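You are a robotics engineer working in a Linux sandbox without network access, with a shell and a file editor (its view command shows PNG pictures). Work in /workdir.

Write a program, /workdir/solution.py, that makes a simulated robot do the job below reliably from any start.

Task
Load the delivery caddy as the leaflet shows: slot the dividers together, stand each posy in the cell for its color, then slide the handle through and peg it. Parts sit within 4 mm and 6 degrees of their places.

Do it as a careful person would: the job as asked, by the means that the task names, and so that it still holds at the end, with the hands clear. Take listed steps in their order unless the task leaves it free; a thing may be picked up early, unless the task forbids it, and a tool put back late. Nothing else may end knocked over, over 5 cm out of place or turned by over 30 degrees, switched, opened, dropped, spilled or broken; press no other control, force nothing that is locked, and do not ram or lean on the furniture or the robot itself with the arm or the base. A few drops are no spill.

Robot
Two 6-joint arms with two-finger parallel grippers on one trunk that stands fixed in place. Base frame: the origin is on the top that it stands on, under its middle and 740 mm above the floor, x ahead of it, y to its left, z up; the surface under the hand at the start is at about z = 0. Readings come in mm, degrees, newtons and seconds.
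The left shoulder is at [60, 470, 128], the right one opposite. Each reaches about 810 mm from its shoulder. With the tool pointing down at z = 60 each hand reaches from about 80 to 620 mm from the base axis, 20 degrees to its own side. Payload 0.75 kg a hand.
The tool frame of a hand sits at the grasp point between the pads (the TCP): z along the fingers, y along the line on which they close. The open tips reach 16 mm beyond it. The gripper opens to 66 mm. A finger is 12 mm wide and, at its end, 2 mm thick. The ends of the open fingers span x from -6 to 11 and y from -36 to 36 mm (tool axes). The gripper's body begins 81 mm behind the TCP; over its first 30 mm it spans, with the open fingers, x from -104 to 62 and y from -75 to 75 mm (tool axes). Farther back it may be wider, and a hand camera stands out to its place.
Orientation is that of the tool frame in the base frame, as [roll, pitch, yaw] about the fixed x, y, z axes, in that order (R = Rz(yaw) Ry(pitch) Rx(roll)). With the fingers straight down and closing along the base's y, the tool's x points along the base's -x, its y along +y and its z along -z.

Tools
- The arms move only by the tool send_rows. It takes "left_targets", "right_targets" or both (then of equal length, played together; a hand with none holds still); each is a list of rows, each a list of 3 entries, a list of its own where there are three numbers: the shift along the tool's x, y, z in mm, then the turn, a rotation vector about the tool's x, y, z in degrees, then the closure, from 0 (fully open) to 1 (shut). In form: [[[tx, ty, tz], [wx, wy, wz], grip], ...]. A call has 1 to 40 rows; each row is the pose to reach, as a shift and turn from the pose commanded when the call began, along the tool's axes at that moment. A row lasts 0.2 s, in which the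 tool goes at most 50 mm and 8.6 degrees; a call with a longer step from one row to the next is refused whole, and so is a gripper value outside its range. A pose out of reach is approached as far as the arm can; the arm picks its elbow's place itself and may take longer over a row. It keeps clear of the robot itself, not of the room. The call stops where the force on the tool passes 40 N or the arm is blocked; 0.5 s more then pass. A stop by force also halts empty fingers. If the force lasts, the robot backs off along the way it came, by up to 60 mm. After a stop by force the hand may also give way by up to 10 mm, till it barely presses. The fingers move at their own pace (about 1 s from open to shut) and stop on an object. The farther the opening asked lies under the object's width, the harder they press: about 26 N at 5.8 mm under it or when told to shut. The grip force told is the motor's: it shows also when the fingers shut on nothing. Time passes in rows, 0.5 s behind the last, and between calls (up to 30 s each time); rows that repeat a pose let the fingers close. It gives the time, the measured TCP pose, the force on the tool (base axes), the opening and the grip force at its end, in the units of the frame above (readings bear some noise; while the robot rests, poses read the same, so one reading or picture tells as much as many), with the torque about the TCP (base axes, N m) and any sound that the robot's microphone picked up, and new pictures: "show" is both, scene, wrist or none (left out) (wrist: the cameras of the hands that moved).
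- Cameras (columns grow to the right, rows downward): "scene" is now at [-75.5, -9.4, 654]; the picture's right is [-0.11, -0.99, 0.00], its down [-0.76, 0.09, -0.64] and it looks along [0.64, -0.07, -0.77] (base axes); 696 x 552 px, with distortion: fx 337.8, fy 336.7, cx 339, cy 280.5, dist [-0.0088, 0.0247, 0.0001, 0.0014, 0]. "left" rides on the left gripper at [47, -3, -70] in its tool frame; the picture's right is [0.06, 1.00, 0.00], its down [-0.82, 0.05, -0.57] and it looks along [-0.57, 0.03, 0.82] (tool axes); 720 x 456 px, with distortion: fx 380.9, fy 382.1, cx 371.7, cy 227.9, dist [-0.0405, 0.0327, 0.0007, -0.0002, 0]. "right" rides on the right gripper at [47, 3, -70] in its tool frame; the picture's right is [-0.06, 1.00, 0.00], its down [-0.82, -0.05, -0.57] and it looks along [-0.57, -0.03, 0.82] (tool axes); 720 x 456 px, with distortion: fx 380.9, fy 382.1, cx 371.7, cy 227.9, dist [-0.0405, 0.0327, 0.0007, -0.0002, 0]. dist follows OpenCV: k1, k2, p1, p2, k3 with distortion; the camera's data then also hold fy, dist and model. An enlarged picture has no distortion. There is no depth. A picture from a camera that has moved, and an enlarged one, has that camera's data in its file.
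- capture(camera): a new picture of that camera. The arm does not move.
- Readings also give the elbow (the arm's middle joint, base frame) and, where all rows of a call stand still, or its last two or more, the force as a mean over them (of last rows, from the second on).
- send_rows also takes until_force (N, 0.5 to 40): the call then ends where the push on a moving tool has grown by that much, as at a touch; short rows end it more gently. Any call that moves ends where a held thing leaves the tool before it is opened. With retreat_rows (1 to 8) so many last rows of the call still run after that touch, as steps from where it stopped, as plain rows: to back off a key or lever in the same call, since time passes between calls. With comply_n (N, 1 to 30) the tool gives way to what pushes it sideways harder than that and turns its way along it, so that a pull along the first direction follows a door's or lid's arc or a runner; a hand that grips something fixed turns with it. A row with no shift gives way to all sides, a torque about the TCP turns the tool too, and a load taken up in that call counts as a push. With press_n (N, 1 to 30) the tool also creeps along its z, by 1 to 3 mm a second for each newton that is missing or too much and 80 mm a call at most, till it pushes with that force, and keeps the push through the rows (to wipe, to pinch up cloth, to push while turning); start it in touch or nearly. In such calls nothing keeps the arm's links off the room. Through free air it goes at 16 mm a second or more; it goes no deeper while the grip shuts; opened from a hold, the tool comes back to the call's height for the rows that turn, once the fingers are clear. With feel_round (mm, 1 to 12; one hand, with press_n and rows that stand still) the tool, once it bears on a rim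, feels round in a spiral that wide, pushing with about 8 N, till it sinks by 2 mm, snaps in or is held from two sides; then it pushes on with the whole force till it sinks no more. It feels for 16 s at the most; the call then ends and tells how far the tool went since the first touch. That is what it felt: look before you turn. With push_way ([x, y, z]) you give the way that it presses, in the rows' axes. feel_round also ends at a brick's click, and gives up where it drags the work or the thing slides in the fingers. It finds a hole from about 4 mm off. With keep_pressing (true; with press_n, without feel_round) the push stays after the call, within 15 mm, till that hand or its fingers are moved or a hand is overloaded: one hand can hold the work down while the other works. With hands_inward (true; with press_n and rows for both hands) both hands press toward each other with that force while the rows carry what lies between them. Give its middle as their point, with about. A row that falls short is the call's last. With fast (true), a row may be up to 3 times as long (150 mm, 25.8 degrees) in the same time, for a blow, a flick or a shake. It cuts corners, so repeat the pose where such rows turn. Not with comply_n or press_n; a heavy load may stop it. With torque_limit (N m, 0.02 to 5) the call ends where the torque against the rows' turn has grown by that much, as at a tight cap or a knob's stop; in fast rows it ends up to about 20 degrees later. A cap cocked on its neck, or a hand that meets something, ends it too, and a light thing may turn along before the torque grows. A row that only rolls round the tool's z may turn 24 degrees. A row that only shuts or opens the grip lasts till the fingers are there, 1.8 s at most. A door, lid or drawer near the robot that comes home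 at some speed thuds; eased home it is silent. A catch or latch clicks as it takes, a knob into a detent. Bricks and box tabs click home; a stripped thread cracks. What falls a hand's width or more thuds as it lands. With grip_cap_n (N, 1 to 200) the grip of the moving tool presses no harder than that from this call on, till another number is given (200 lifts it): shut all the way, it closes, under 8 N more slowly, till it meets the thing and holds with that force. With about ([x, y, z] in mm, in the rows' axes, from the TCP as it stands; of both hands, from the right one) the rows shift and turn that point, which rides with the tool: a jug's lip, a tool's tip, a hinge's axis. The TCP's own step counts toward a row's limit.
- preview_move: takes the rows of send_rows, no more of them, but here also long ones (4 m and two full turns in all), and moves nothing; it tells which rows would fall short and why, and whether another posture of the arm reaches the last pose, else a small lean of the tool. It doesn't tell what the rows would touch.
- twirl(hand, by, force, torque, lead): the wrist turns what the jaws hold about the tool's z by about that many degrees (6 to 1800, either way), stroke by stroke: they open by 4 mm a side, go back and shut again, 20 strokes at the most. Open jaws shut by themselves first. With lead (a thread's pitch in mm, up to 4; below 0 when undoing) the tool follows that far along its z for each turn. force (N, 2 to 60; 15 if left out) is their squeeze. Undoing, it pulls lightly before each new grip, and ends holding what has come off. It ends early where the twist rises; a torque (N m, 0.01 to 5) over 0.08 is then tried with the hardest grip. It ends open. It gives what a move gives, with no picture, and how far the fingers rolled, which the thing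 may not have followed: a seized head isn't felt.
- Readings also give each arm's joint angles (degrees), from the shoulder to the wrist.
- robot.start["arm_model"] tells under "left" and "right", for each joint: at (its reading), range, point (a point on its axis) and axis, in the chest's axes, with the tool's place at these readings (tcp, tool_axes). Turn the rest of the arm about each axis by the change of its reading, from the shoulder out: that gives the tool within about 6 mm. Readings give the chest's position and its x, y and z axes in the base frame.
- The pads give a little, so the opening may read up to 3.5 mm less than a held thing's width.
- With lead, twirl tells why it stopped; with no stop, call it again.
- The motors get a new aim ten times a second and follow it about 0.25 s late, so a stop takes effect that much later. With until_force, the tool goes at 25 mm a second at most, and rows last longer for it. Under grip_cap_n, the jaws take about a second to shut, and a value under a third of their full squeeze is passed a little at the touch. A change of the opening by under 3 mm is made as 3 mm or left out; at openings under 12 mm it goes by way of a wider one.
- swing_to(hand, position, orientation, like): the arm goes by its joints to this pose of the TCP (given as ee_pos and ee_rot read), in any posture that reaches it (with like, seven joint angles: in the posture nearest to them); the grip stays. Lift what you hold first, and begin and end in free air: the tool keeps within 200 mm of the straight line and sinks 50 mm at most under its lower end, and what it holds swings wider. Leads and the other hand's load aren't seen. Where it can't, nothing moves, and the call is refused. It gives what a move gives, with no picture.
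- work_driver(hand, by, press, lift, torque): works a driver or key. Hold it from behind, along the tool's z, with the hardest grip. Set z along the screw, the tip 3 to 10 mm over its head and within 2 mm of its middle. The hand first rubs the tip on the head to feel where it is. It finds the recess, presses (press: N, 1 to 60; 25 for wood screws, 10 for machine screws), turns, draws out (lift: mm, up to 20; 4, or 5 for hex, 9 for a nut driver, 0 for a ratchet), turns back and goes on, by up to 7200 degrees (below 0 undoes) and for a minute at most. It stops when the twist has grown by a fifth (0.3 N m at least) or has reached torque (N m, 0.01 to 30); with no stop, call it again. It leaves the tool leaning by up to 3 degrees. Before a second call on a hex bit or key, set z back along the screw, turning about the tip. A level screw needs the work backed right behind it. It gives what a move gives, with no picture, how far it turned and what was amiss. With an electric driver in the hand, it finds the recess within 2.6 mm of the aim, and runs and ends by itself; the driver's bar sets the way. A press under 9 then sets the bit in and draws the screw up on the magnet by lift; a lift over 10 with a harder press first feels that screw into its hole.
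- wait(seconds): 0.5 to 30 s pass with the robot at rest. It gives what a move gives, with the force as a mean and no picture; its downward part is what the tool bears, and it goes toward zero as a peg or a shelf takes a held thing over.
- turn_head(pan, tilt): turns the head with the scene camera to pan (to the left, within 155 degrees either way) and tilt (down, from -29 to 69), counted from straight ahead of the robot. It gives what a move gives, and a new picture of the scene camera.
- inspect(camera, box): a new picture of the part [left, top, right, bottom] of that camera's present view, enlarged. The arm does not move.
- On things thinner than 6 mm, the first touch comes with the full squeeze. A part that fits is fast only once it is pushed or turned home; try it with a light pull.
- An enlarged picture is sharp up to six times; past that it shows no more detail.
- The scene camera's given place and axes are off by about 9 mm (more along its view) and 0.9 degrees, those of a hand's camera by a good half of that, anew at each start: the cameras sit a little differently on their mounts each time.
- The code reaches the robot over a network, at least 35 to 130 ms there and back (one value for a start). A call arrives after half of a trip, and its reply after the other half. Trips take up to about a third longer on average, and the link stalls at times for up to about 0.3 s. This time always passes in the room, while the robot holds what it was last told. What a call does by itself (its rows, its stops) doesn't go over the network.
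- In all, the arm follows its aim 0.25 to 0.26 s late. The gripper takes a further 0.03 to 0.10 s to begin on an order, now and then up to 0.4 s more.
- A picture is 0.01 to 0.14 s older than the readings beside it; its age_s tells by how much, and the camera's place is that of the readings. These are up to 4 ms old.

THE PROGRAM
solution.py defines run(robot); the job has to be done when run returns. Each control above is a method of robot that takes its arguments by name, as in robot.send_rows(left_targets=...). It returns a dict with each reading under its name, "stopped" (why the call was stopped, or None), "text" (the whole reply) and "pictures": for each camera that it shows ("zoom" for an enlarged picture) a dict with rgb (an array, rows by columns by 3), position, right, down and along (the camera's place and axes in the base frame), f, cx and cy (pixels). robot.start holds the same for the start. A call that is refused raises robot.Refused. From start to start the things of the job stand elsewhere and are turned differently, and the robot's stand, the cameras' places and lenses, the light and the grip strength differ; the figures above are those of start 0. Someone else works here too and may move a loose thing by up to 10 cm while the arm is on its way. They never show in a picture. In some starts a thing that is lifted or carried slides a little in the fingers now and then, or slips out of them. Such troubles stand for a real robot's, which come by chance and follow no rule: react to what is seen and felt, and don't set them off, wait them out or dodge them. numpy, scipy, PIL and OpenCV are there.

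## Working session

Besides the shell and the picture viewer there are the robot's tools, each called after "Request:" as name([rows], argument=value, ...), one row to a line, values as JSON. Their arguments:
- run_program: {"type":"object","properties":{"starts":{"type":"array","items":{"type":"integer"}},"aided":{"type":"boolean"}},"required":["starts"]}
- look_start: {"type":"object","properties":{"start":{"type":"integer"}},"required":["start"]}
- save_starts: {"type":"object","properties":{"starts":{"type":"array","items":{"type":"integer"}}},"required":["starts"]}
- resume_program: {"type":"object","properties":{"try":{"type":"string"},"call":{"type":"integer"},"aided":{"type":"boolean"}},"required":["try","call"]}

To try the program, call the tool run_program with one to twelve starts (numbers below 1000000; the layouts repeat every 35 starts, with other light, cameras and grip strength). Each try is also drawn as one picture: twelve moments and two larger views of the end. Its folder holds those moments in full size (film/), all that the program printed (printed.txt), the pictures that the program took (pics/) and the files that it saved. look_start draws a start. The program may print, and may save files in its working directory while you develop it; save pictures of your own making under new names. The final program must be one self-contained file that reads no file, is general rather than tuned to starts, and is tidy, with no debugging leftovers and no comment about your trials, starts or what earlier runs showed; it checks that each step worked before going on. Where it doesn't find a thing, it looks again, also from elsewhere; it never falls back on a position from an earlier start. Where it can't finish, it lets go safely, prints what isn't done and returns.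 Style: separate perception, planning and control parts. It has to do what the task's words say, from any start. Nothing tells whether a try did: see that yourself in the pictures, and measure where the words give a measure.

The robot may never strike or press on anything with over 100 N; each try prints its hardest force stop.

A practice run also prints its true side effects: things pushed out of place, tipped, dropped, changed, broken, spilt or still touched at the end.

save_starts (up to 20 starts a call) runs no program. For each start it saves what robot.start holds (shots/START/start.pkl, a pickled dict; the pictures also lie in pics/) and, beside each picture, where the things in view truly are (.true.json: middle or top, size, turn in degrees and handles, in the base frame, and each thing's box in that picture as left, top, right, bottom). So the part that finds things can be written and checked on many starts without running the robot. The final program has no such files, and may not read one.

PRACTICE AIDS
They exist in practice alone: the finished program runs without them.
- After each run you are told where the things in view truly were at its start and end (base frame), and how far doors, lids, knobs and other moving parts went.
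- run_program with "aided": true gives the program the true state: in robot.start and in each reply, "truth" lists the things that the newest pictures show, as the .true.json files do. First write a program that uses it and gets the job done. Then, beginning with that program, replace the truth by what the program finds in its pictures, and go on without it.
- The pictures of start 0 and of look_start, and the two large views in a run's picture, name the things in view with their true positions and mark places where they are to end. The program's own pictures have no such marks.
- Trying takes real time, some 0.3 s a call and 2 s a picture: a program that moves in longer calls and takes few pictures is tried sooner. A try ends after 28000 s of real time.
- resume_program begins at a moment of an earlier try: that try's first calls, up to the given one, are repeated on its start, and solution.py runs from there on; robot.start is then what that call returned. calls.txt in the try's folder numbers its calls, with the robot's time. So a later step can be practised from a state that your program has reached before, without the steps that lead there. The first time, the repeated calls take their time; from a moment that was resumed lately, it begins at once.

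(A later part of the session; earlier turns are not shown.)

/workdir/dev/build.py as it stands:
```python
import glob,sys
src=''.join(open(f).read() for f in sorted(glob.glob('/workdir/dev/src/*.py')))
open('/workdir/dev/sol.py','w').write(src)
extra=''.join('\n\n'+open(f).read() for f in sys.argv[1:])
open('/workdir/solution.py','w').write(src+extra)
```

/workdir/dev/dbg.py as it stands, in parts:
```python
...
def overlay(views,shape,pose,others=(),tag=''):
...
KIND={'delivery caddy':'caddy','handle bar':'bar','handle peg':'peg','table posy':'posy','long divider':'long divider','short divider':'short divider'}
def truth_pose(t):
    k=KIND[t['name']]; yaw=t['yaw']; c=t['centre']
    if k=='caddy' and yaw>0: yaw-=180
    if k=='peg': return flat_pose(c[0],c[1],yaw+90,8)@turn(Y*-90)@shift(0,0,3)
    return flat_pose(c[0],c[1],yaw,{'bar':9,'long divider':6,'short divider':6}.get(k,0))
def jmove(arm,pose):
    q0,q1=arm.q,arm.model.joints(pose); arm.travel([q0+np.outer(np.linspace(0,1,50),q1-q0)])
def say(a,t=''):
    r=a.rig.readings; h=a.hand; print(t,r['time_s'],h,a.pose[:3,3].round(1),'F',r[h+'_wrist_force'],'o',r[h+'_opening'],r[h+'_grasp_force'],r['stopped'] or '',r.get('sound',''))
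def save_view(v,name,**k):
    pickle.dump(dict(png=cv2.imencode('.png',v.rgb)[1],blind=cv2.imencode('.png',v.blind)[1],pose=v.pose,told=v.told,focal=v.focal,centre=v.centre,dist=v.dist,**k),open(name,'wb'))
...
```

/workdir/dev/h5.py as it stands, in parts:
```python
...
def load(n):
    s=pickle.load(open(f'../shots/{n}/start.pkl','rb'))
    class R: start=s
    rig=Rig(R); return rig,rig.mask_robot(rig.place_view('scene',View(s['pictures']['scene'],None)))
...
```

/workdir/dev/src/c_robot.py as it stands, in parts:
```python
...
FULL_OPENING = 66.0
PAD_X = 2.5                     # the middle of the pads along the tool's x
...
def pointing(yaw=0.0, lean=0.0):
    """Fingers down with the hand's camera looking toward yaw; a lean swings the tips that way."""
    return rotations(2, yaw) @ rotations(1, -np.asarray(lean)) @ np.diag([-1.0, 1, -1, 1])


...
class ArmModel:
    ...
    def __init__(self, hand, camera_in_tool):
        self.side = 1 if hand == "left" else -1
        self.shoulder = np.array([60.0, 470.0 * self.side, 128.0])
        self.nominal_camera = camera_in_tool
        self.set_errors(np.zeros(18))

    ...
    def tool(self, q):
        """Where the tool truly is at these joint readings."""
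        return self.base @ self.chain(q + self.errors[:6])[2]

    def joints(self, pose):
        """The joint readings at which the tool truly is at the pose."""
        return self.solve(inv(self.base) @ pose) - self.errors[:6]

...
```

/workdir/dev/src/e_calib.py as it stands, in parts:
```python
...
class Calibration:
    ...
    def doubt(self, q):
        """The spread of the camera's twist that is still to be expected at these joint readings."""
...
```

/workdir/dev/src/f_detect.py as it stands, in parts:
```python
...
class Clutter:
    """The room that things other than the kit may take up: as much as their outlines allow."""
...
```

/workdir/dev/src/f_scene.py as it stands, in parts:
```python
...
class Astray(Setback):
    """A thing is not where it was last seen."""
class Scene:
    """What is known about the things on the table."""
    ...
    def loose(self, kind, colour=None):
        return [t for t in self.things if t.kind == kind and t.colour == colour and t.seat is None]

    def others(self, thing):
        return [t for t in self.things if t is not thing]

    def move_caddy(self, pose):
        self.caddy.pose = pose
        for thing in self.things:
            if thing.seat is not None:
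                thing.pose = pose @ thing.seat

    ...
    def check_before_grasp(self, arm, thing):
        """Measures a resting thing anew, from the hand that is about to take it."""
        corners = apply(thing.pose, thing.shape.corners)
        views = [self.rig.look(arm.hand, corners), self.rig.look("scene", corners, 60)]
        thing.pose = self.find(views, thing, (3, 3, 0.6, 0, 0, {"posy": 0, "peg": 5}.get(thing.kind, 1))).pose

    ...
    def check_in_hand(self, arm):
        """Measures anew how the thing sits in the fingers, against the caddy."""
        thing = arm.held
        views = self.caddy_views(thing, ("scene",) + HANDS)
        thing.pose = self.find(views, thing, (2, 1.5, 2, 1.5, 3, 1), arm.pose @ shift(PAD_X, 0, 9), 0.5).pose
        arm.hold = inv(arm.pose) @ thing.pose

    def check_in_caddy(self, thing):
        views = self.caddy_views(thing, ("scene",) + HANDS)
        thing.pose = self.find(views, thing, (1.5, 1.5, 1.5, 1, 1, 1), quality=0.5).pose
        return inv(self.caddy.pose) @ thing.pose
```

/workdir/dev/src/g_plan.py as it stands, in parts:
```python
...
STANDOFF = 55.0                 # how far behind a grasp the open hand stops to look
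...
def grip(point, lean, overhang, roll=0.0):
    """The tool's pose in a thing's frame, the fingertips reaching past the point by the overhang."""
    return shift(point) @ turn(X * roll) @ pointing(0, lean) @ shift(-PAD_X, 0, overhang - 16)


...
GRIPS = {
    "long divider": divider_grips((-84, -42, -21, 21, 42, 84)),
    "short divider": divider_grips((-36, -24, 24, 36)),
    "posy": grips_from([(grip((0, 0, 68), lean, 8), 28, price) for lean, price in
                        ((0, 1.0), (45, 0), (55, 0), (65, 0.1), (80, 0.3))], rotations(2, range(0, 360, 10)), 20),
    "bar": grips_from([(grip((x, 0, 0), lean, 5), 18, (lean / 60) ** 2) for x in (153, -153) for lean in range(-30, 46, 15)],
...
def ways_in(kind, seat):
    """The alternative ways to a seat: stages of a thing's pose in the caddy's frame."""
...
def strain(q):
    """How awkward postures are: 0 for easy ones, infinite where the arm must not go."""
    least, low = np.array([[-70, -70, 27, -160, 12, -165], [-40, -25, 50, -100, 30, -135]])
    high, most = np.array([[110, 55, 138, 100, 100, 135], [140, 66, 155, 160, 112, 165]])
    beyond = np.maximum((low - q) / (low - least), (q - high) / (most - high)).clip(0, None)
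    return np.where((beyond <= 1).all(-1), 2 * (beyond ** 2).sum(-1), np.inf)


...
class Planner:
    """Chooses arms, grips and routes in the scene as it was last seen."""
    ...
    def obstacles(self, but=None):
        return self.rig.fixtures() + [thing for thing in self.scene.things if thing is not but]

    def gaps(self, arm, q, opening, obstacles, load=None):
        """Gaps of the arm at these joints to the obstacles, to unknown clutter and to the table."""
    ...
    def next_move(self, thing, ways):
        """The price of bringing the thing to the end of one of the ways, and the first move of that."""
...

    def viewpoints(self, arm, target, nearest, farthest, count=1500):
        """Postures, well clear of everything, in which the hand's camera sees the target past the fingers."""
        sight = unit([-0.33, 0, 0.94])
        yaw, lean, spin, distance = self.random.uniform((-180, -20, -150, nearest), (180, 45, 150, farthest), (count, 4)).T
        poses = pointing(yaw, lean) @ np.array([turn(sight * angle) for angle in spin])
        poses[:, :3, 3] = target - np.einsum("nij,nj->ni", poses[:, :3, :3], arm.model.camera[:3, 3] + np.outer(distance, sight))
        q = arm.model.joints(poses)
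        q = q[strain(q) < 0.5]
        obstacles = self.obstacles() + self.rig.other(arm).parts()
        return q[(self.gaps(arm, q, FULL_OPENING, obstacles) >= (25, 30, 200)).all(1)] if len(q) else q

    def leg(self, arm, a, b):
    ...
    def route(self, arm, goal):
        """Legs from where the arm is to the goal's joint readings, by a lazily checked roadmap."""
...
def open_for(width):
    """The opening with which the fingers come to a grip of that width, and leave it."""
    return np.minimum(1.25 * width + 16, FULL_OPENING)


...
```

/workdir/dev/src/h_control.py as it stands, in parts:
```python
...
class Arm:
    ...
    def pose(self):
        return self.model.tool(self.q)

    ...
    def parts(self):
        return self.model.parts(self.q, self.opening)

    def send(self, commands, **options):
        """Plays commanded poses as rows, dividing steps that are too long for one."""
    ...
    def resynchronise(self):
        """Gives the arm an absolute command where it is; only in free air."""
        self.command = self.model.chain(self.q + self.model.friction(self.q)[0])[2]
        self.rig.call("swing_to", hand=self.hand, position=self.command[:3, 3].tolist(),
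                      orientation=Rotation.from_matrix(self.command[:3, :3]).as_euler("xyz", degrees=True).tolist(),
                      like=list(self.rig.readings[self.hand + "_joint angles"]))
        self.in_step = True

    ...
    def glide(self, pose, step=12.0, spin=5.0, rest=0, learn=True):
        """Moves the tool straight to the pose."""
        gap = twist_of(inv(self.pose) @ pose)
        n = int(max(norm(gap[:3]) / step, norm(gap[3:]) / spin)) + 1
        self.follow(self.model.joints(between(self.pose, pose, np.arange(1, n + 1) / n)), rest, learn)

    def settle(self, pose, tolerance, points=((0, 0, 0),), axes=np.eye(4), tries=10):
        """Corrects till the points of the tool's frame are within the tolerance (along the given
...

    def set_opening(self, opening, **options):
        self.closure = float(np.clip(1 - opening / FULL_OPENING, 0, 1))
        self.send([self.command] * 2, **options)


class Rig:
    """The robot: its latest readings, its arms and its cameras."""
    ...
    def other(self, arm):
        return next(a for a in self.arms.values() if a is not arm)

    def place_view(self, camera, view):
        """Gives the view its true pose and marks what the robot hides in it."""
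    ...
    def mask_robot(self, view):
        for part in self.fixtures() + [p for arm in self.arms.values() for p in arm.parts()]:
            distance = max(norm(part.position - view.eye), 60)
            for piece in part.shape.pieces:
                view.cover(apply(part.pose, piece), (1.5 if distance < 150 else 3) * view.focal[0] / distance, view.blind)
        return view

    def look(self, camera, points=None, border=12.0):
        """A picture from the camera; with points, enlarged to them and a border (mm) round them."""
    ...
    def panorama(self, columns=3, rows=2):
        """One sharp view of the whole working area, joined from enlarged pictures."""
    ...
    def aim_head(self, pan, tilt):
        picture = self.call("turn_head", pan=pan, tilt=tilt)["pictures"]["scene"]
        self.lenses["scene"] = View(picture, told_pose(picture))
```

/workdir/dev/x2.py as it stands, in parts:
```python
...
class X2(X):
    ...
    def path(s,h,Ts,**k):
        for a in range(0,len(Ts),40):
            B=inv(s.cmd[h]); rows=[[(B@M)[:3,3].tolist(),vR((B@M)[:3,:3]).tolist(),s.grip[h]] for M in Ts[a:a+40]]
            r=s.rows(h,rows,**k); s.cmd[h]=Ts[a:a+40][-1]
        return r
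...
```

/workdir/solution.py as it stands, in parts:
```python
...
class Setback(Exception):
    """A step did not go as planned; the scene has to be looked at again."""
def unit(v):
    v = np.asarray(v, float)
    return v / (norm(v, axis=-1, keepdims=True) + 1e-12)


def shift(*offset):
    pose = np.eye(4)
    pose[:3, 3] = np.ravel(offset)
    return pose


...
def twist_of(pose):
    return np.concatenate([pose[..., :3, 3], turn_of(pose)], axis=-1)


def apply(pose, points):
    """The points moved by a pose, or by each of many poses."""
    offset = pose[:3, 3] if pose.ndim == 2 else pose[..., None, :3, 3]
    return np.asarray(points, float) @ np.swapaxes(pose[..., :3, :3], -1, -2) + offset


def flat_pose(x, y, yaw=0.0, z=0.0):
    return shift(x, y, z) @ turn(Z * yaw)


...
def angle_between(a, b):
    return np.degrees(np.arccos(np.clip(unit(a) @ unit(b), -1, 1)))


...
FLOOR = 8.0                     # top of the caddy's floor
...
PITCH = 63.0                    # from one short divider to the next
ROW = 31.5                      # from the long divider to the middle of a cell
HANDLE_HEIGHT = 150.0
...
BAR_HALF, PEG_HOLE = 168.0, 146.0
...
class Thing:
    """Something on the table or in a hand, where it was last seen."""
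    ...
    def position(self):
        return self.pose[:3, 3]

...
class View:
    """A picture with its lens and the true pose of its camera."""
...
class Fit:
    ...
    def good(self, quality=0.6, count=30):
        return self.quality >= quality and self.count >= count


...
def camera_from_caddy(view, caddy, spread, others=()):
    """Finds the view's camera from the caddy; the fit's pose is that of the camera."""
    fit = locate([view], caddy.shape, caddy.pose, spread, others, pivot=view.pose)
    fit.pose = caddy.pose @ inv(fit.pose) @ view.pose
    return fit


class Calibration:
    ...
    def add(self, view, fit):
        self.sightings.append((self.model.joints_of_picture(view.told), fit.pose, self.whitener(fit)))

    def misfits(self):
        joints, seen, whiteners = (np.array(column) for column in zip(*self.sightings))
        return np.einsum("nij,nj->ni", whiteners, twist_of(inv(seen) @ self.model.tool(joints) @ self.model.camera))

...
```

```bash
cd /workdir/dev; cat > src/i_job.py <<'E'


# ======================================================================================
# The job
# ======================================================================================
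BACK_ROW = ("yellow", "pink", "white", "purple")        # from left to right, as on the leaflet
FRONT_ROW = ("pink", "white", "purple", "yellow")

Step = namedtuple("Step", "name kind colour seat")
STEPS = (
    [Step("the long divider", "long divider", None, shift(0, 0, FLOOR))]
    + [Step(f"the {name} short divider", "short divider", None, flat_pose(x, 0, 90, FLOOR))
       for name, x in (("right", PITCH), ("middle", 0), ("left", -PITCH))]
    + [Step(f"the {colours[i]} posy of the {name} row", "posy", colours[i], shift((i - 1.5) * PITCH, y, FLOOR))
       for name, colours, y in (("back", BACK_ROW, ROW), ("front", FRONT_ROW, -ROW)) for i in (0, 1, 3, 2)]
    + [Step("the handle", "bar", None, shift(0, 0, HANDLE_HEIGHT))]
    + [Step(f"the {name} peg", "peg", None, shift(x, 0, HANDLE_HEIGHT + 8.3))
       for name, x in (("left", -PEG_HOLE), ("right", PEG_HOLE))])


class Job:
    """Works through the steps, checking each, and looks again when one goes wrong."""

    def __init__(self, robot):
        self.rig = Rig(robot)
        self.arms = list(self.rig.arms.values())
        self.scene = Scene(self.rig)
        self.planner = Planner(self.rig, self.scene)
        self.lookouts = {}

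    def travel(self, arm, goal):
        if norm(arm.q - goal) < 2 and norm(arm.pose[:3, 3] - arm.model.tool(goal)[:3, 3]) < 6:
            return
        if not arm.in_step:
            arm.resynchronise()
        arm.travel(self.planner.route(arm, goal))

    def stand_by(self, arm):
        """Takes the arm to its own side, from where its camera watches the caddy."""
        self.travel(arm, self.planner.lookout(arm))

    def calibrate(self, arm):
        """Looks at the caddy from the postures that tell most about the arm's errors."""
        calibration, caddy = arm.calibration, self.scene.caddy
        postures = self.planner.viewpoints(arm, caddy.position + 50 * Z, 240, 400)
        for _ in range(14):
            doubts = calibration.doubt(postures)
            best = np.argmax(np.log1p((doubts / calibration.MODEL_NOISE) ** 2).sum(1) - norm(postures - arm.q, axis=1) / 400)
            self.travel(arm, postures[best])
            arm.rest()
            view = self.rig.look(arm.hand)
            spread = np.clip(1.5 * doubts[best], (2, 2, 2, 0.6, 0.6, 0.6), (9, 9, 9, 3, 3, 3))
            fit = camera_from_caddy(view, caddy, spread, self.scene.others(caddy))
            if fit.good(0.7, 250):
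                calibration.add(view, fit)
            if len(calibration.sightings) >= 7:
                return
            postures = np.delete(postures, best, axis=0)
        raise Astray(f"the {arm.hand} hand's camera does not find the caddy")

    def pick(self, thing, arm, grip, width):
        arm.open_on_the_way(open_for(width))
        self.travel(arm, arm.model.joints(thing.pose @ grip @ shift(-STANDOFF * Z)))
        self.scene.check_before_grasp(arm, thing)
        arm.glide(thing.pose @ grip @ shift(-0.6 * STANDOFF * Z))
        arm.settle(thing.pose @ grip, 1.2, tries=5)
        arm.set_opening(0, grip_cap_n=GRIPS[thing.kind].force)
        if not max(0.8, width - 4.5) < arm.opening < width + 6:
            raise Astray(f"the fingers missed the {thing}")
        arm.held, arm.hold = thing, inv(arm.pose) @ thing.pose
        arm.hold = shift(-apply(arm.hold @ grip, (PAD_X, 0, 9))[1] * Y) @ arm.hold

    def release(self, arm):
        arm.held = None
        arm.set_opening(open_for(arm.opening + 1))
        arm.glide(arm.pose @ shift(-STANDOFF * Z))

    def lay(self, arm, pose):
        self.travel(arm, arm.model.joints(shift(30 * Z) @ pose @ inv(arm.hold)))
        self.scene.check_in_hand(arm)
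        arm.glide(shift(8 * Z) @ pose @ inv(arm.hold))
        arm.glide(shift(-0.5 * Z) @ pose @ inv(arm.hold), step=4, learn=False)
        self.release(arm)

    def hand_over(self, arm, pose, pick):
        thing = arm.held
        self.travel(arm, arm.model.joints(pose @ inv(arm.hold)))
        self.scene.check_in_hand(arm)
        self.pick(thing, *pick)
        self.release(arm)

    def insert(self, arm, stages):
        thing, caddy = arm.held, self.scene.caddy

        def aim(stage):
            return caddy.pose @ stage.pose @ inv(arm.hold)

        self.travel(arm, arm.model.joints(aim(stages[0])))
        for n, stage in enumerate(stages):
            if n:
                arm.glide(aim(stage), learn=bool(stage.tolerance))
            if stage.look:
                self.scene.check_in_hand(arm)
                arm.glide(aim(stage))
            if stage.tolerance:
                arm.settle(aim(stage), stage.tolerance, apply(arm.hold, thing.shape.corners))
            self.note(arm, n, stage)
        self.scene.check_in_hand(arm)
        self.note(arm, "end", stage)
        self.release(arm)
        thing.seat = self.scene.check_in_caddy(thing)

    def do(self, step):
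        ways = ways_in(step.kind, step.seat)
        for _ in range(12):
            held = [arm.held for arm in self.arms if arm.held]
            plans = [(*self.planner.next_move(thing, ways), thing) for thing in held or self.scene.loose(step.kind, step.colour)]
            _, move, thing = min(plans, key=lambda plan: plan[0])
            if move is None:
                raise Setback(f"no way was found to bring the {thing} to its place")
            self.stand_by(self.rig.other(move.arm))
            if isinstance(move, Pick):
                self.pick(thing, *move)
                move.arm.glide(shift(45 * Z) @ move.arm.pose)
            elif isinstance(move, Lay):
                self.lay(*move)
            elif isinstance(move, HandOver):
                self.hand_over(*move)
            else:
                return self.insert(*move)
E
python3 - <<'E'
s=open('/workdir/dev/src/h_control.py').read()
s=s.replace('''    def set_opening(self, opening, **options):
        self.closure = float(np.clip(1 - opening / FULL_OPENING, 0, 1))
''','''    def rest(self):
        self.send([self.command])

    def open_on_the_way(self, opening):
        self.closure = float(np.clip(1 - opening / FULL_OPENING, 0, 1))

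    def set_opening(self, opening, **options):
        self.open_on_the_way(opening)
''')
open('/workdir/dev/src/h_control.py','w').write(s)
s=open('/workdir/dev/src/g_plan.py').read()
s=s.replace('''    def viewpoints(self, arm, target, nearest, farthest, count=1500):
        """Postures, well clear of everything, in which the hand's camera sees the target past the fingers."""
        sight = unit([-0.33, 0, 0.94])
        yaw, lean, spin, distance = self.random.uniform((-180, -20, -150, nearest), (180, 45, 150, farthest), (count, 4)).T
''','''    def viewpoints(self, arm, target, distances, yaws=(-180, 180), leans=(-20, 45), spins=(-150, 150)):
        """Postures, well clear of everything, in which the hand's camera sees the target past the fingers."""
        sight = unit([-0.33, 0, 0.94])
        yaw, lean, spin, distance = np.random.default_rng(0).uniform(*zip(yaws, leans, spins, distances), (1000, 4)).T
''').replace('''        obstacles = self.obstacles() + self.rig.other(arm).parts()
        return q[(self.gaps(arm, q, FULL_OPENING, obstacles) >= (25, 30, 200)).all(1)] if len(q) else q
''','''        return q[(self.gaps(arm, q, FULL_OPENING, self.obstacles()) >= (25, 30, 200)).all(1)] if len(q) else q

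    def lookout(self, arm):
        """A posture on the arm's own side from which its camera sees the caddy."""
        target = self.scene.caddy.position.round(-1) + 80 * Z
        q = self.viewpoints(arm, target, (430, 540), np.sort(np.multiply((-45, -100), arm.model.side)), (25, 42), (0, 0))
        if not len(q):
            return arm.model.joints(arm.model.parked)
        aside = (arm.model.tool(q)[:, :3, 3] - target) * (1, arm.model.side, 1)
        return q[np.argmin(strain(q) + norm(aside - (-150, 310, 220), axis=1) / 100)]
''')
open('/workdir/dev/src/g_plan.py','w').write(s)
s=open('/workdir/dev/src/c_robot.py').read()
s=s.replace('''        self.nominal_camera = camera_in_tool
''','''        self.parked = shift(self.shoulder + (150, 0, 180)) @ pointing()
        self.nominal_camera = camera_in_tool
''')
open('/workdir/dev/src/c_robot.py','w').write(s)
s=open('/workdir/dev/src/i_job.py').read()
s=s.replace("50 * Z, 240, 400)","50 * Z, (240, 400))")
open('/workdir/dev/src/i_job.py','w').write(s)
E
cat > trace.py <<'E'
LOG=[]
def wrap(cls,name,before=None,after=None):
    f=getattr(cls,name)
    def g(self,*a,**k):
        b=before(self,*a,**k) if before else None
        r=f(self,*a,**k)
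        if after: after(self,r,b,*a,**k)
        return r
    setattr(cls,name,g)
TR={'t':None,'calls':0,'pics':0}
def _call(self,r,b,name,**k):
    TR['calls']+=1; TR['pics']+=len(r.get('pictures') or {})
    if r.get('truth'): TR['t']=r['truth']
    if r.get('stopped') or r.get('sound') or 'sound' in r.get('text','') : print('   !! call',TR['calls'],name,r.get('stopped'),'|',[l for l in r['text'].split('\n') if 'sound' in l or 'heard' in l])
wrap(Rig,'call',after=_call)
def true_of(thing):
    if not TR['t']: return ''
    c=apply(thing.pose,(thing.shape.corners.max(0)+thing.shape.corners.min(0))/2)
    ts=[t for t in TR['t'] if KIND.get(t['name'])==thing.kind]
    if not ts: return ''
    t=min(ts,key=lambda t:norm(c-t['centre'])); return f"err {(c-t['centre']).round(1)} tilt {t['tilt']}"
_find=Scene.find
def find(self,views,thing,spread,pivot=None,*a,**k):
    t0=time.time(); P=thing.pose
    try: f=_find(self,views,thing,spread,pivot,*a,**k)
    except Setback:
        print('   NOT FOUND',thing,'o',overlay(views,thing.shape,P,self.others(thing),'lost'),true_of(thing)); raise
    pv=shift(P[:3,3]) if pivot is None else pivot; d=twist_of(inv(pv)@f.pose@inv(P)@pv)
    if thing.kind!='caddy' or norm(d)>1:
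        print(f'   find {thing} q{f.quality:.2f} n{f.count} d',d.round(1),true_of(Thing(thing.kind,f.pose)),'o',overlay(views,thing.shape,f.pose,self.others(thing),thing.kind[:4]))
    return f
Scene.find=find
def _plan(self,r,t0,thing,ways):
    m=r[1]; print(f'  plan {thing} {thing.position.round(0)} {r[0]:.1f}',type(m).__name__,m and m.arm.hand,f'lean {angle_between(m.grip[:3,2],-Z):.0f} at {m.grip[0,3]:.0f}' if isinstance(m,Pick) else '',f'({time.time()-t0:.1f}s) call',TR['calls'])
wrap(Planner,'next_move',lambda *a:time.time(),_plan)
wrap(Arm,'set_opening',after=lambda s,r,b,o,**k:o==0 and say(s,'   grip'))
def _fb(self,path,*a,**k): return self.q,self.load.copy(),self.wander.copy()
wrap(Arm,'follow',_fb,lambda s,r,b,path,rest=0,learn=True:LOG.append((s.hand,*b,np.array(path),s.q,learn,str(s.held))))
def note(self,arm,n,stage):
    r=self.rig.readings; h=arm.hand
    print('   stage',n,twist_of(inv(self.scene.caddy.pose@stage.pose)@arm.held.pose).round(1),'F',r[h+'_wrist_force'],'o',r[h+'_opening'])
Job.note=note
def truth_things(tr):
    cols=iter(FRONT_ROW+BACK_ROW)
    T=[Thing(KIND[t['name']],truth_pose(t),next(cols) if t['name']=='table posy' else None) for t in tr]
    return T+[Thing('rack',T[1].pose@shift(0,0,-6))]
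E
cat > e2.py <<'E'
def run(robot):
    sys.stdout=open('out.txt','w',buffering=1); T0=time.time()
    job=Job(robot); rig=job.rig; sc=job.scene; tr=robot.start['truth']
    try:
        for a in job.arms: a.resynchronise(); jmove(a,a.model.parked)
        rig.aim_head(0,56); v=rig.panorama(); save_view(v,'pano.pkl',truth=tr)
        sc.things=truth_things(tr); sc.caddy=sc.things[0]
        f=camera_from_caddy(v,sc.caddy,[6,6,12,1,1,1]); rig.scene_mount=inv(v.told)@f.pose
        z=rig.look('scene',apply(sc.caddy.pose,sc.caddy.shape.corners)); f=camera_from_caddy(z,sc.caddy,[3,3,3,.3,.3,.3]); rig.scene_mount=inv(z.told)@f.pose
        rig.place_view('scene',v); sc.clutter=Clutter(v,sc.things); cv2.imwrite('heights.png',cv2.resize(sc.clutter.heights[::-1,::-1]*8,None,fx=4,fy=4,interpolation=0))
        for a in job.arms[::-1]:
            job.calibrate(a); print(a.model.errors,norm(a.calibration.misfits(),axis=1)); job.stand_by(a)
        for s in STEPS:
            print('==',s.name,'t',rig.readings['time_s'],'real',round(time.time()-T0))
            try: job.do(s)
            except Setback as e:
                print('SETBACK',e); rig.look('scene')
                for a in job.arms:
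                    if a.held and a.opening>.8: job.release(a)
                    a.held=None; a.set_opening(50); a.glide(shift(60*Z)@a.pose)
    except Exception: traceback.print_exc(file=sys.stdout)
    pickle.dump(LOG,open('log.pkl','wb')); print('done',TR['calls'],TR['pics'],time.time()-T0)
E
python3 build.py dbg.py trace.py e2.py
cat > t1.py <<'E'
import sys; sys.path.insert(0,'/workdir')
from solution import *
for n in map(int,sys.argv[1:]):
    s=pickle.load(open(f'../shots/{n}/start.pkl','rb'))
    class R: start=s
    import json
    job=Job(R); rig=job.rig; sc=job.scene; tr=json.load(open(f'../shots/{n}/pics/000_scene.true.json'))['things']
    sc.things=truth_things(tr); sc.caddy=sc.things[0]
    v=rig.mask_robot(rig.place_view('scene',View(s['pictures']['scene'],None))); v.pose=camera_from_caddy(v,sc.caddy,[6,6,12,1,1,1]).pose
    sc.clutter=Clutter(v,sc.things)
    for a in job.arms: q=job.planner.lookout(a); print(q,a.model.tool(q)[:3,3],len(job.planner.viewpoints(a,sc.caddy.position+50*Z,(240,400))))
    for st in STEPS:
        ways=ways_in(st.kind,st.seat); P=[(*job.planner.next_move(t,ways),t) for t in sc.loose(st.kind,st.colour)]
        _,m,t=min(P,key=lambda p:p[0]); t.seat=st.seat; sc.move_caddy(sc.caddy.pose)
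    t0=time.time(); print(len(job.planner.route(job.arms[0],job.planner.lookout(job.arms[0]))),time.time()-t0)
E
python3 t1.py 0
```

```text
[  1.24 -43.07 116.62  35.46  91.89 -65.17] [223.53 350.61 314.99] 151
[ 62.66 -38.18 113.08   0.1   69.11  -0.16] [ 182.95 -231.44  317.21] 81
  plan long divider [400. 331.   6.] 0.3 Pick left lean 0 at -18 (0.1s) call 0
  plan short divider [325. 295.   6.] 0.9 Pick left lean 15 at -36 (0.1s) call 0
  plan short divider [475. 295.   6.] 0.9 Pick left lean 15 at -36 (0.1s) call 0
  plan short divider [400. 259.   6.] 1.4 Pick left lean 15 at 28 (0.1s) call 0
  plan short divider [475. 295.   6.] 0.4 Pick left lean 15 at 28 (0.1s) call 0
  plan short divider [400. 259.   6.] 0.4 Pick left lean 15 at 28 (0.1s) call 0
  plan short divider [400. 259.   6.] 1.4 Pick left lean 15 at 28 (0.1s) call 0
  plan yellow posy [ 103. -316.    0.] 0.9 Pick right lean 45 at -0 (0.0s) call 0
  plan yellow posy [ 132. -151.    0.] 0.1 Pick right lean 45 at -1 (0.2s) call 0
  plan pink posy [ 411. -278.    0.] 1.6 Pick right lean 45 at -4 (0.1s) call 0
  plan pink posy [ 310. -325.    0.] 0.2 Pick right lean 45 at -1 (0.1s) call 0
  plan purple posy [ 553. -358.    0.] 1.4 Pick right lean 45 at -3 (0.1s) call 0
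  plan purple posy [ 223. -335.    0.] 1.5 Pick right lean 45 at 4 (0.1s) call 0
  plan white posy [ 241. -205.    0.] 1.2 Pick left lean 65 at -4 (0.2s) call 0
  plan white posy [ 358. -179.    0.] 5.2 Pick right lean 0 at 2 (1.3s) call 0
  plan pink posy [ 411. -278.    0.] 0.2 Pick right lean 45 at -1 (0.1s) call 0
  plan white posy [ 358. -179.    0.] 0.0 Pick right lean 45 at 2 (0.1s) call 0
  plan yellow posy [ 103. -316.    0.] 2.1 Pick right lean 45 at -0 (0.1s) call 0
  plan purple posy [ 223. -335.    0.] 1.7 Pick right lean 55 at -5 (0.1s) call 0
  plan bar [200.  26.   9.] 0.3 Pick right lean 15 at 153 (0.0s) call 0
  plan peg [263. 385.   8.] 2.4 Pick left lean 90 at 12 (0.1s) call 0
  plan peg [458. 156.   8.] 4.9 Pick left lean 90 at 12 (0.1s) call 0
  plan peg [458. 156.   8.] 7.9 Pick left lean 90 at 12 (2.2s) call 0
1 0.0455012321472168
```

Request:
run_program(starts=[0], aided=true)

```text
start 0: the program ran to its end; ended at 937 s after 691 calls; force stops 0; side effects: none; picture: runs/009_start0/film.png
truly, at the start (base frame, mm): delivery caddy middle [317.0, 45.0, 87.0], turned -90.0 degrees; long divider middle [400.0, 331.0, 28.0], turned 0.0 degrees; short divider middle [325.0, 295.0, 28.0], turned 0.0 degrees; short divider middle [475.0, 295.0, 28.0], turned 0.0 degrees; short divider middle [400.0, 259.0, 28.0], turned 0.0 degrees; table posy middle [411.0, -278.0, 62.0], turned -80.0 degrees; table posy middle [241.0, -205.0, 62.0], turned 4.0 degrees; table posy middle [553.0, -358.0, 62.0], turned -85.0 degrees; table posy middle [103.0, -316.0, 62.0], turned -115.0 degrees; table posy middle [132.0, -151.0, 62.0], turned 69.0 degrees; table posy middle [310.0, -325.0, 62.0], turned 14.0 degrees; table posy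 middle [358.0, -179.0, 62.0], turned -118.0 degrees; table posy middle [223.0, -335.0, 62.0], turned -60.0 degrees; handle bar middle [200.0, 26.0, 9.0], turned -88.0 degrees; handle peg middle [263.0, 382.0, 8.0], turned 175.0 degrees; handle peg middle [457.0, 159.0, 8.0], turned 30.0 degrees
truly, at the end (base frame, mm): delivery caddy middle [317.0, 45.0, 87.0], turned -90.0 degrees; long divider middle [317.0, 45.0, 32.0], turned -90.0 degrees; short divider middle [316.0, -19.0, 32.0], turned 0.0 degrees; short divider middle [317.0, 108.0, 32.0], turned 0.0 degrees; short divider middle [318.0, 43.0, 65.0], turned 0.0 degrees; table posy middle [287.0, 139.0, 72.0], turned -18.0 degrees; table posy middle [348.0, 12.0, 72.0], turned 110.0 degrees; table posy middle [348.0, -48.0, 72.0], turned -73.0 degrees; table posy middle [283.0, -48.0, 72.0], turned -130.0 degrees; table posy middle [346.0, 140.0, 72.0], turned 169.0 degrees; table posy middle [348.0, 77.0, 72.0], turned 1.0 degrees; table posy middle [130.0, 0.0, 62.0], turned -8.0 degrees; table posy middle [99.0, -89.0, 62.0], turned -75.0 degrees; handle bar middle [317.0, 44.0, 151.0], turned -90.0 degrees; handle peg middle [316.0, -101.0, 157.0], turned 149.0 degrees; handle peg middle [457.0, 159.0, 8.0], turned 30.0 degrees
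```

```bash
cd /workdir; d=$(ls -d runs/*|tail -1); wc $d/out.txt; head -120 $d/out.txt | cut -c1-150 | sed 's/  */ /g'
```

```text
  279  4549 21689 runs/009_start0/out.txt
[ -0.44 -0.28 -0.57 1.92 3.53 -1.55 1.5 0.1 -12.1 -0.03 0.66 -0.57 10.8 -1.94 -4.55 0.04 0.61 0.01] [1.28 1.72 1.2 0.34 1
[ 0.19 -0.31 0.07 -1.89 0.52 -0.07 1.73 0.48 -4.31 0.41 0.17 -0.04 -0.81 -3.19 -3.88 0.13 0.23 -0.15] [0.87 1.11 1.35 0.81 0.79 0.87 0.82]
== the long divider t 111.9 real 89
 plan long divider [400. 331. 6.] 0.3 Pick left lean 0 at -18 (0.1s) call 58
 find long divider q0.92 n509 d [-0.2 0.4 -1.8 -0. -0. 0.2] err [-0.2 0.4 -1.8] tilt 0 o 1
 grip 120.0 left [380.7 331.3 45.3] F [0.9, 1.1, 3.9] o 2.9 25.6 
 plan long divider [399. 332. 51.] 0.0 Insert left (0.0s) call 65
 find long divider q0.87 n844 d [ 0.8 0.3 0.6 -0.6 0. -0.2] err [ 0.9 0.5 -1.8] tilt 0 o 2
 stage 0 [-1.1 -1.5 3.4 0. 0. -0.2] F [-0.3, 0.1, -2.6] o 2.9
 stage 1 [ 0.2 0.6 -0. 0.1 -0.1 0.2] F [0.4, -0.6, 2.4] o 2.9
 find long divider q0.94 n778 d [-0.7 -0. 0.3 0.1 0. 0. ] err [ 0.8 -0.2 -2.7] tilt 1 o 3
 stage 2 [ 0.3 0.7 0.1 0.3 -0.3 0.2] F [4.1, -6.6, 0.4] o 2.9
 stage 3 [ 0.2 -0.2 -2.2 -0.3 0. -0. ] F [0.7, -2.1, 2.0] o 2.9
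 stage 4 [ 0.1 -0.1 -2. -0.1 0.1 -0.1] F [1.5, -2.2, 2.2] o 2.9
 stage 5 [-0.2 -0.2 -0.5 -0.1 0.3 0.1] F [1.3, -0.2, 7.0] o 2.9
 find long divider q0.86 n501 d [-0.3 -0.1 -0.1 0.2 -0.5 0.1] err [ 0.6 -0.3 -2.2] tilt 0 o 4
 stage end [ 0.4 -0.5 -0.2 -0.3 -0.2 -0. ] F [1.3, -0.2, 7.0] o 2.9
 find long divider q0.85 n796 d [-0.7 0.9 0.1 -0. 0.4 -0.1] err [ 0.1 0.6 -2.1] tilt 0 o 5
== the right short divider t 151.9 real 131
 plan short divider [325. 295. 6.] 0.9 Pick left lean 15 at -36 (0.1s) call 100
 plan short divider [475. 295. 6.] 0.9 Pick left lean 15 at -36 (0.1s) call 100
 plan short divider [400. 259. 6.] 1.4 Pick left lean 15 at 28 (0.1s) call 100
 find short divider q0.83 n233 d [ 0. 0.4 -0.1 0. -0. 0.2] err [ 0. 0.4 -0.1] tilt 0 o 6
 grip 163.6 left [289.8 295.2 48. ] F [-0.8, -1.5, 5.8] o 2.9 25.7 
 plan short divider [324. 295. 50.] 0.4 Insert left (0.0s) call 108
 find short divider q0.92 n303 d [0.7 0.3 2. 0. 2.3 0.1] err [ 0.6 -0.2 -1.6] tilt 2 o 7
 stage 0 [-0.5 -1.7 1.8 -0.4 0.2 -0. ] F [3.6, -7.5, -0.5] o 2.9
 stage 1 [ 0.5 1. -2.4 0.4 0.1 0.2] F [-2.1, 7.8, -1.4] o 2.9
 stage 2 [-0.5 0.6 -2.9 0.2 0.1 -0.3] F [1.7, -6.7, 1.2] o 2.9
 stage 3 [ 1.8 1. 2.1 0.1 -0.1 -0.1] F [1.8, -6.8, -1.1] o 2.9
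 stage 4 [ 1. -0.7 -0.8 -0. -0.2 -0.1] F [-1.6, 6.0, -1.7] o 2.9
 stage 5 [ 0.1 -1.7 -1. -0. 0.1 -0.3] F [-0.2, -1.5, 2.0] o 2.9
 stage 6 [-0.6 -0.8 -1.9 -0.1 0.3 -0.1] F [1.0, -1.7, 2.6] o 2.9
 stage 7 [-0.2 -0.8 0.1 -0.1 0.2 -0.1] F [0.8, -1.1, 4.8] o 2.9
 find short divider q0.89 n101 d [ 0.1 -0. 0.2 0.7 -0.5 -0.1] err [ 1.1 0.1 -1.8] tilt 0 o 8
 stage end [ 0.1 -1.3 0.2 -0.8 -0.3 -0.2] F [0.8, -1.1, 4.8] o 2.9
 find short divider q0.94 n217 d [-0. 0.2 -0.1 0.1 0.1 -0. ] err [ 1.1 0.2 -1.9] tilt 0 o 9
== the middle short divider t 191.4 real 173
 plan short divider [475. 295. 6.] 0.4 Pick left lean 15 at -24 (0.1s) call 138
 plan short divider [400. 259. 6.] 0.4 Pick left lean 0 at 26 (0.1s) call 138
 find short divider q0.95 n295 d [-0.7 1.6 -1.7 0. 0. 0.1] err [-0.7 0.6 -1.7] tilt 0 o 10
 grip 201.8 left [426. 260.9 44.8] F [1.6, -1.1, 5.3] o 2.9 25.7 
 plan short divider [400. 261. 51.] 0.2 Insert left (0.0s) call 145
 find short divider q0.90 n429 d [-0.1 0.5 0.7 -0.4 0.3 -0.2] err [ 0.7 0.1 -2.4] tilt 4 o 11
 stage 0 [ 0.2 -0.1 2.4 -0.1 -0.2 0.2] F [4.9, -6.6, 0.4] o 2.9
 stage 1 [-0.1 -0.2 -0.2 0. 0. -0. ] F [1.7, -2.6, -3.0] o 2.9
 stage 2 [ 0.4 0.4 -1.7 -0. -0.2 -0.1] F [-0.5, 0.3, 1.6] o 2.9
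 stage 3 [ 1.2 0.9 1.2 0.1 0.1 -0.1] F [4.8, -6.4, -1.1] o 2.9
 stage 4 [ 1. -1.4 2.3 -0.2 -0.2 0.2] F [-2.6, 6.4, -0.1] o 3.0
 stage 5 [ 0.8 -1.5 6.6 -0.6 -0.2 -0.1] F [-0.1, 0.3, 8.2] o 2.9
 stage 6 [ 2.8 -1.9 14.8 -0.8 -0.6 0.2] F [-0.7, 3.3, 19.4] o 3.1
 stage 7 [ 3.2 -2.7 26. -1.6 -1.1 0.3] F [-6.0, 8.5, 35.0] o 3.1
 find short divider q0.87 n395 d [-0.4 0.4 -0.8 -2.3 11. -1.1] err [ 0.5 0.3 -2.5] tilt 10 o 12
 stage end [-2.2 -1.4 31.9 0.6 9.9 1.3] F [-6.0, 8.5, 35.0] o 3.1
SETBACK the left arm stopped: out of reach
== the left short divider t 230.8 real 220
 plan short divider [475. 295. 6.] 0.9 Pick left lean 15 at -36 (0.1s) call 171
 plan short divider [315. 44. 40.] 0.9 Pick left lean 30 at -26 (0.2s) call 171
 find short divider q0.81 n261 d [-1.4 2.3 -1. 0. -0. 0.3] err [-0.4 0.3 -1. ] tilt 0 o 13
 grip 242.6 left [437.5 297.1 46.6] F [-0.7, -0.5, 5.9] o 2.9 25.8 
 plan short divider [474. 298. 52.] 0.6 Insert left (0.0s) call 180
 find short divider q0.87 n350 d [-0.3 0.6 1.3 0.2 -0.1 -0.3] err [-0.3 -0.3 -1.5] tilt 4 o 14
 stage 0 [ 0.4 -0.6 2.1 -0.2 0.1 0.1] F [0.8, -1.1, -2.9] o 2.9
 stage 1 [-0.2 0.7 0.7 0.2 0.2 -0. ] F [2.4, -4.9, -1.3] o 2.9
 stage 2 [0.3 0.3 1.7 0. 0. 0.2] F [0.2, 0.1, 1.2] o 2.9
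 stage 3 [ 2.2 -0.1 1.9 -0.1 -0.1 0.1] F [2.9, -4.3, 0.6] o 2.9
 stage 4 [ 2.1 -1. 6.9 -0.3 -0.6 -0.2] F [-3.7, 7.3, 7.7] o 3.0
 stage 5 [ 1.2 -0.1 1.8 -0.1 -0. 0. ] F [0.8, 0.9, 5.2] o 2.9
 stage 6 [ 0.6 0.2 0.3 0.2 -0.1 -0.1] F [-0.5, 0.2, 4.3] o 2.9
 stage 7 [ 0.6 -0.1 1.2 -0. -0.3 -0.2] F [-1.2, -0.1, 5.4] o 2.9
 find short divider q0.95 n170 d [-1. 0. 0.1 -0.8 0.9 0. ] err [ 1.4 0.2 -2.2] tilt 1 o 15
 stage end [ 1. 0.6 0.8 0.7 0.6 -0. ] F [-1.2, -0.1, 5.4] o 2.9
 find short divider q0.97 n294 d [-0. -0.2 -0.3 -0.4 -0.2 -0.3] err [ 1.3 0.1 -1.5] tilt 0 o 16
== the yellow posy of the back row t 265.2 real 258
 plan yellow posy [ 103. -316. 0.] 1.2 Pick right lean 45 at -0 (0.0s) call 203
 plan yellow posy [ 132. -151. 0.] 0.1 Pick right lean 45 at -1 (0.1s) call 203
 find yellow posy q0.65 n114 d [ 1.1 0.2 -1.4 -0. 0. 0. ] err [ 1.1 0.2 -1.4] tilt 0 o 17
 grip 280.8 right [ 130. -150.6 72.2] F [-1.2, 0.9, 6.2] o 32.6 16.4 
 plan yellow posy [ 132. -154. 43.] 0.1 Insert right (0.0s) call 211
 find yellow posy q0.69 n189 d [ 2.1 0.8 1.5 0.2 0.7 -0.1] err [-0.3 0.2 -1. ] tilt 2 o 18
 stage 0 [-0.6 0.7 -1.3 0.2 0.2 0.2] F [0.0, 1.1, -3.9] o 29.0
 stage 1 [-0.8 0.5 0.7 0.3 0.2 0.1] F [1.0, -0.5, -4.6] o 29.0
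 stage 2 [-1.3 0.1 -4.1 0.4 -0.1 -0.2] F [-0.9, -1.8, -0.3] o 29.0
 stage 3 [ 0.1 -1.7 0.8 -0.4 -0.1 -0. ] F [2.8, 1.7, 6.4] o 29.0
 find yellow posy q0.83 n134 d [ 0.1 0.5 -0.3 0.7 -0.3 -0.3] err [-0.4 -0.6 -1.1] tilt 0 o 19
 stage end [-0.3 -1.9 0.9 -0.9 0.5 -0.3] F [2.8, 1.7, 6.4] o 29.0
 find yellow posy q0.79 n211 d [-2.7 -0.2 -0.1 0.1 0.1 0. ] err [ 0. 0.1 -1.2] tilt 0 o 20
== the pink posy of the back row t 299.9 real 293
 plan pink posy [ 411. -278. 0.] 4.4 Pick right lean 45 at -4 (1.2s) call 228
 plan pink posy [ 310. -325. 0.] 2.9 Pick right lean 45 at -1 (0.1s) call 228
 find pink posy q0.73 n228 d [ 2.2 0.9 -1.7 -0. -0. -0. ] err [ 2.2 0.9 -1.7] tilt 0 o 21
 grip 315.1 right [ 312.6 -326.8 72.8] F [0.5, -1.6, 4.1] o 31.5 17.6 
 plan pink posy [ 311. -326. 42.] 2.9 Insert right (0.0s) call 235
 find pink posy q0.74 n202 d [ 1.2 1.2 0.2 0.5 -0.2 -0.2] err [ 0.3 0.2 -1.6] tilt 1 o 22
 stage 0 [-2.5 -0.7 -1.6 -0.4 0.2 0.2] F [-5.0, -6.7, -3.2] o 29.5
 stage 1 [ 0.6 0.3 0.5 -0. 0.2 0. ] F [-0.7, 1.2, 0.7] o 29.5
 stage 2 [ 0.5 -0.7 -0.6 -0.2 0. -0.2] F [1.5, 1.7, 0.3] o 29.5
 stage 3 [-0.7 1.1 0.8 0.4 -0. 0.1] F [1.1, 1.3, 2.4] o 29.5
 find pink posy q0.94 n85 d [ 0. 0.1 -0.1 0.3 0.2 -0.1] err [ 0. 0. -1.2] tilt 0 o 23
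 stage end [-0.4 0.9 0.8 0.2 -0.2 -0. ] F [1.1, 1.3, 2.4] o 29.5
 find pink posy q0.75 n162 d [ 0.1 0.2 0.2 -0.1 0.1 0. ] err [ 0.3 0.2 -1. ] tilt 0 o 24
== the purple posy of the back row t 333.7 real 329
 plan purple posy [ 553. -358. 0.] 1.2 Pick right lean 45 at -3 (0.1s) call 251
 plan purple posy [ 223. -335. 0.] 1.3 Pick right lean 45 at 4 (0.1s) call 251
 find purple posy q0.68 n158 d [ 0.5 1.8 -0.9 -0. 0. -0. ] err [ 0.5 1.8 -0.9] tilt 0 o 25
 grip 351.2 right [ 551.2 -354.4 74.4] F [-5.5, -2.7, 2.9] o 29.8 16.1 
 plan purple posy [ 552. -354. 42.] 1.8 Insert right (0.0s) call 261
 find purple posy q0.74 n171 d [-0.5 -1.3 0.6 0.7 -2.1 -0.3] err [ 0.1 0.5 -1.2] tilt 1 o 26
 stage 0 [-1. -0.9 0.9 -0. 0.1 0.2] F [2.8, 10.6, 0.3] o 29.7
 stage 1 [ 1. -0.7 -0.4 -0.3 -0.1 -0. ] F [-2.3, -8.6, -2.5] o 29.7
 stage 2 [-0.6 0.8 -2.5 0. -0.1 -0.1] F [0.3, -0.1, -0.1] o 29.1
 stage 3 [-0.9 0.9 3.4 0.3 -0.2 0.4] F [-2.1, 3.7, 10.5] o 29.1
 find purple posy q0.81 n101 d [ 2.2 -0.3 1.1 -0.2 -1. 0.1] err [-0.9 0.9 -1.9] tilt 2 o 27
 stage end [-0.6 1.1 1.1 1. -1. 0.5] F [-2.1, 3.7, 10.5] o 29.1
 find purple posy q0.72 n142 d [-0.2 0.6 -0.1 -0.3 0.3 -0. ] err [ 0.2 0.9 -1. ] tilt 0 o 28
== the white posy of the back row t 377.3 real 374
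 plan white posy [ 241. -205. 0.] 4.4 Pick left lean 55 at -3 (1.3s) call 285
 plan white posy [ 358. -179. 0.] 5.4 Pick right lean 0 at 2 (0.9s) call 285
 find white posy q0.61 n98 d [ 0. 0.7 -0.5 -0. -0. -0. ] err [ 0. 0.7 -0.5] tilt 0 o 29
 grip 397.1 left [ 237.6 -202.3 74.7] F [-0.6, 8.4, 1.7] o 29.3 15.7 
```

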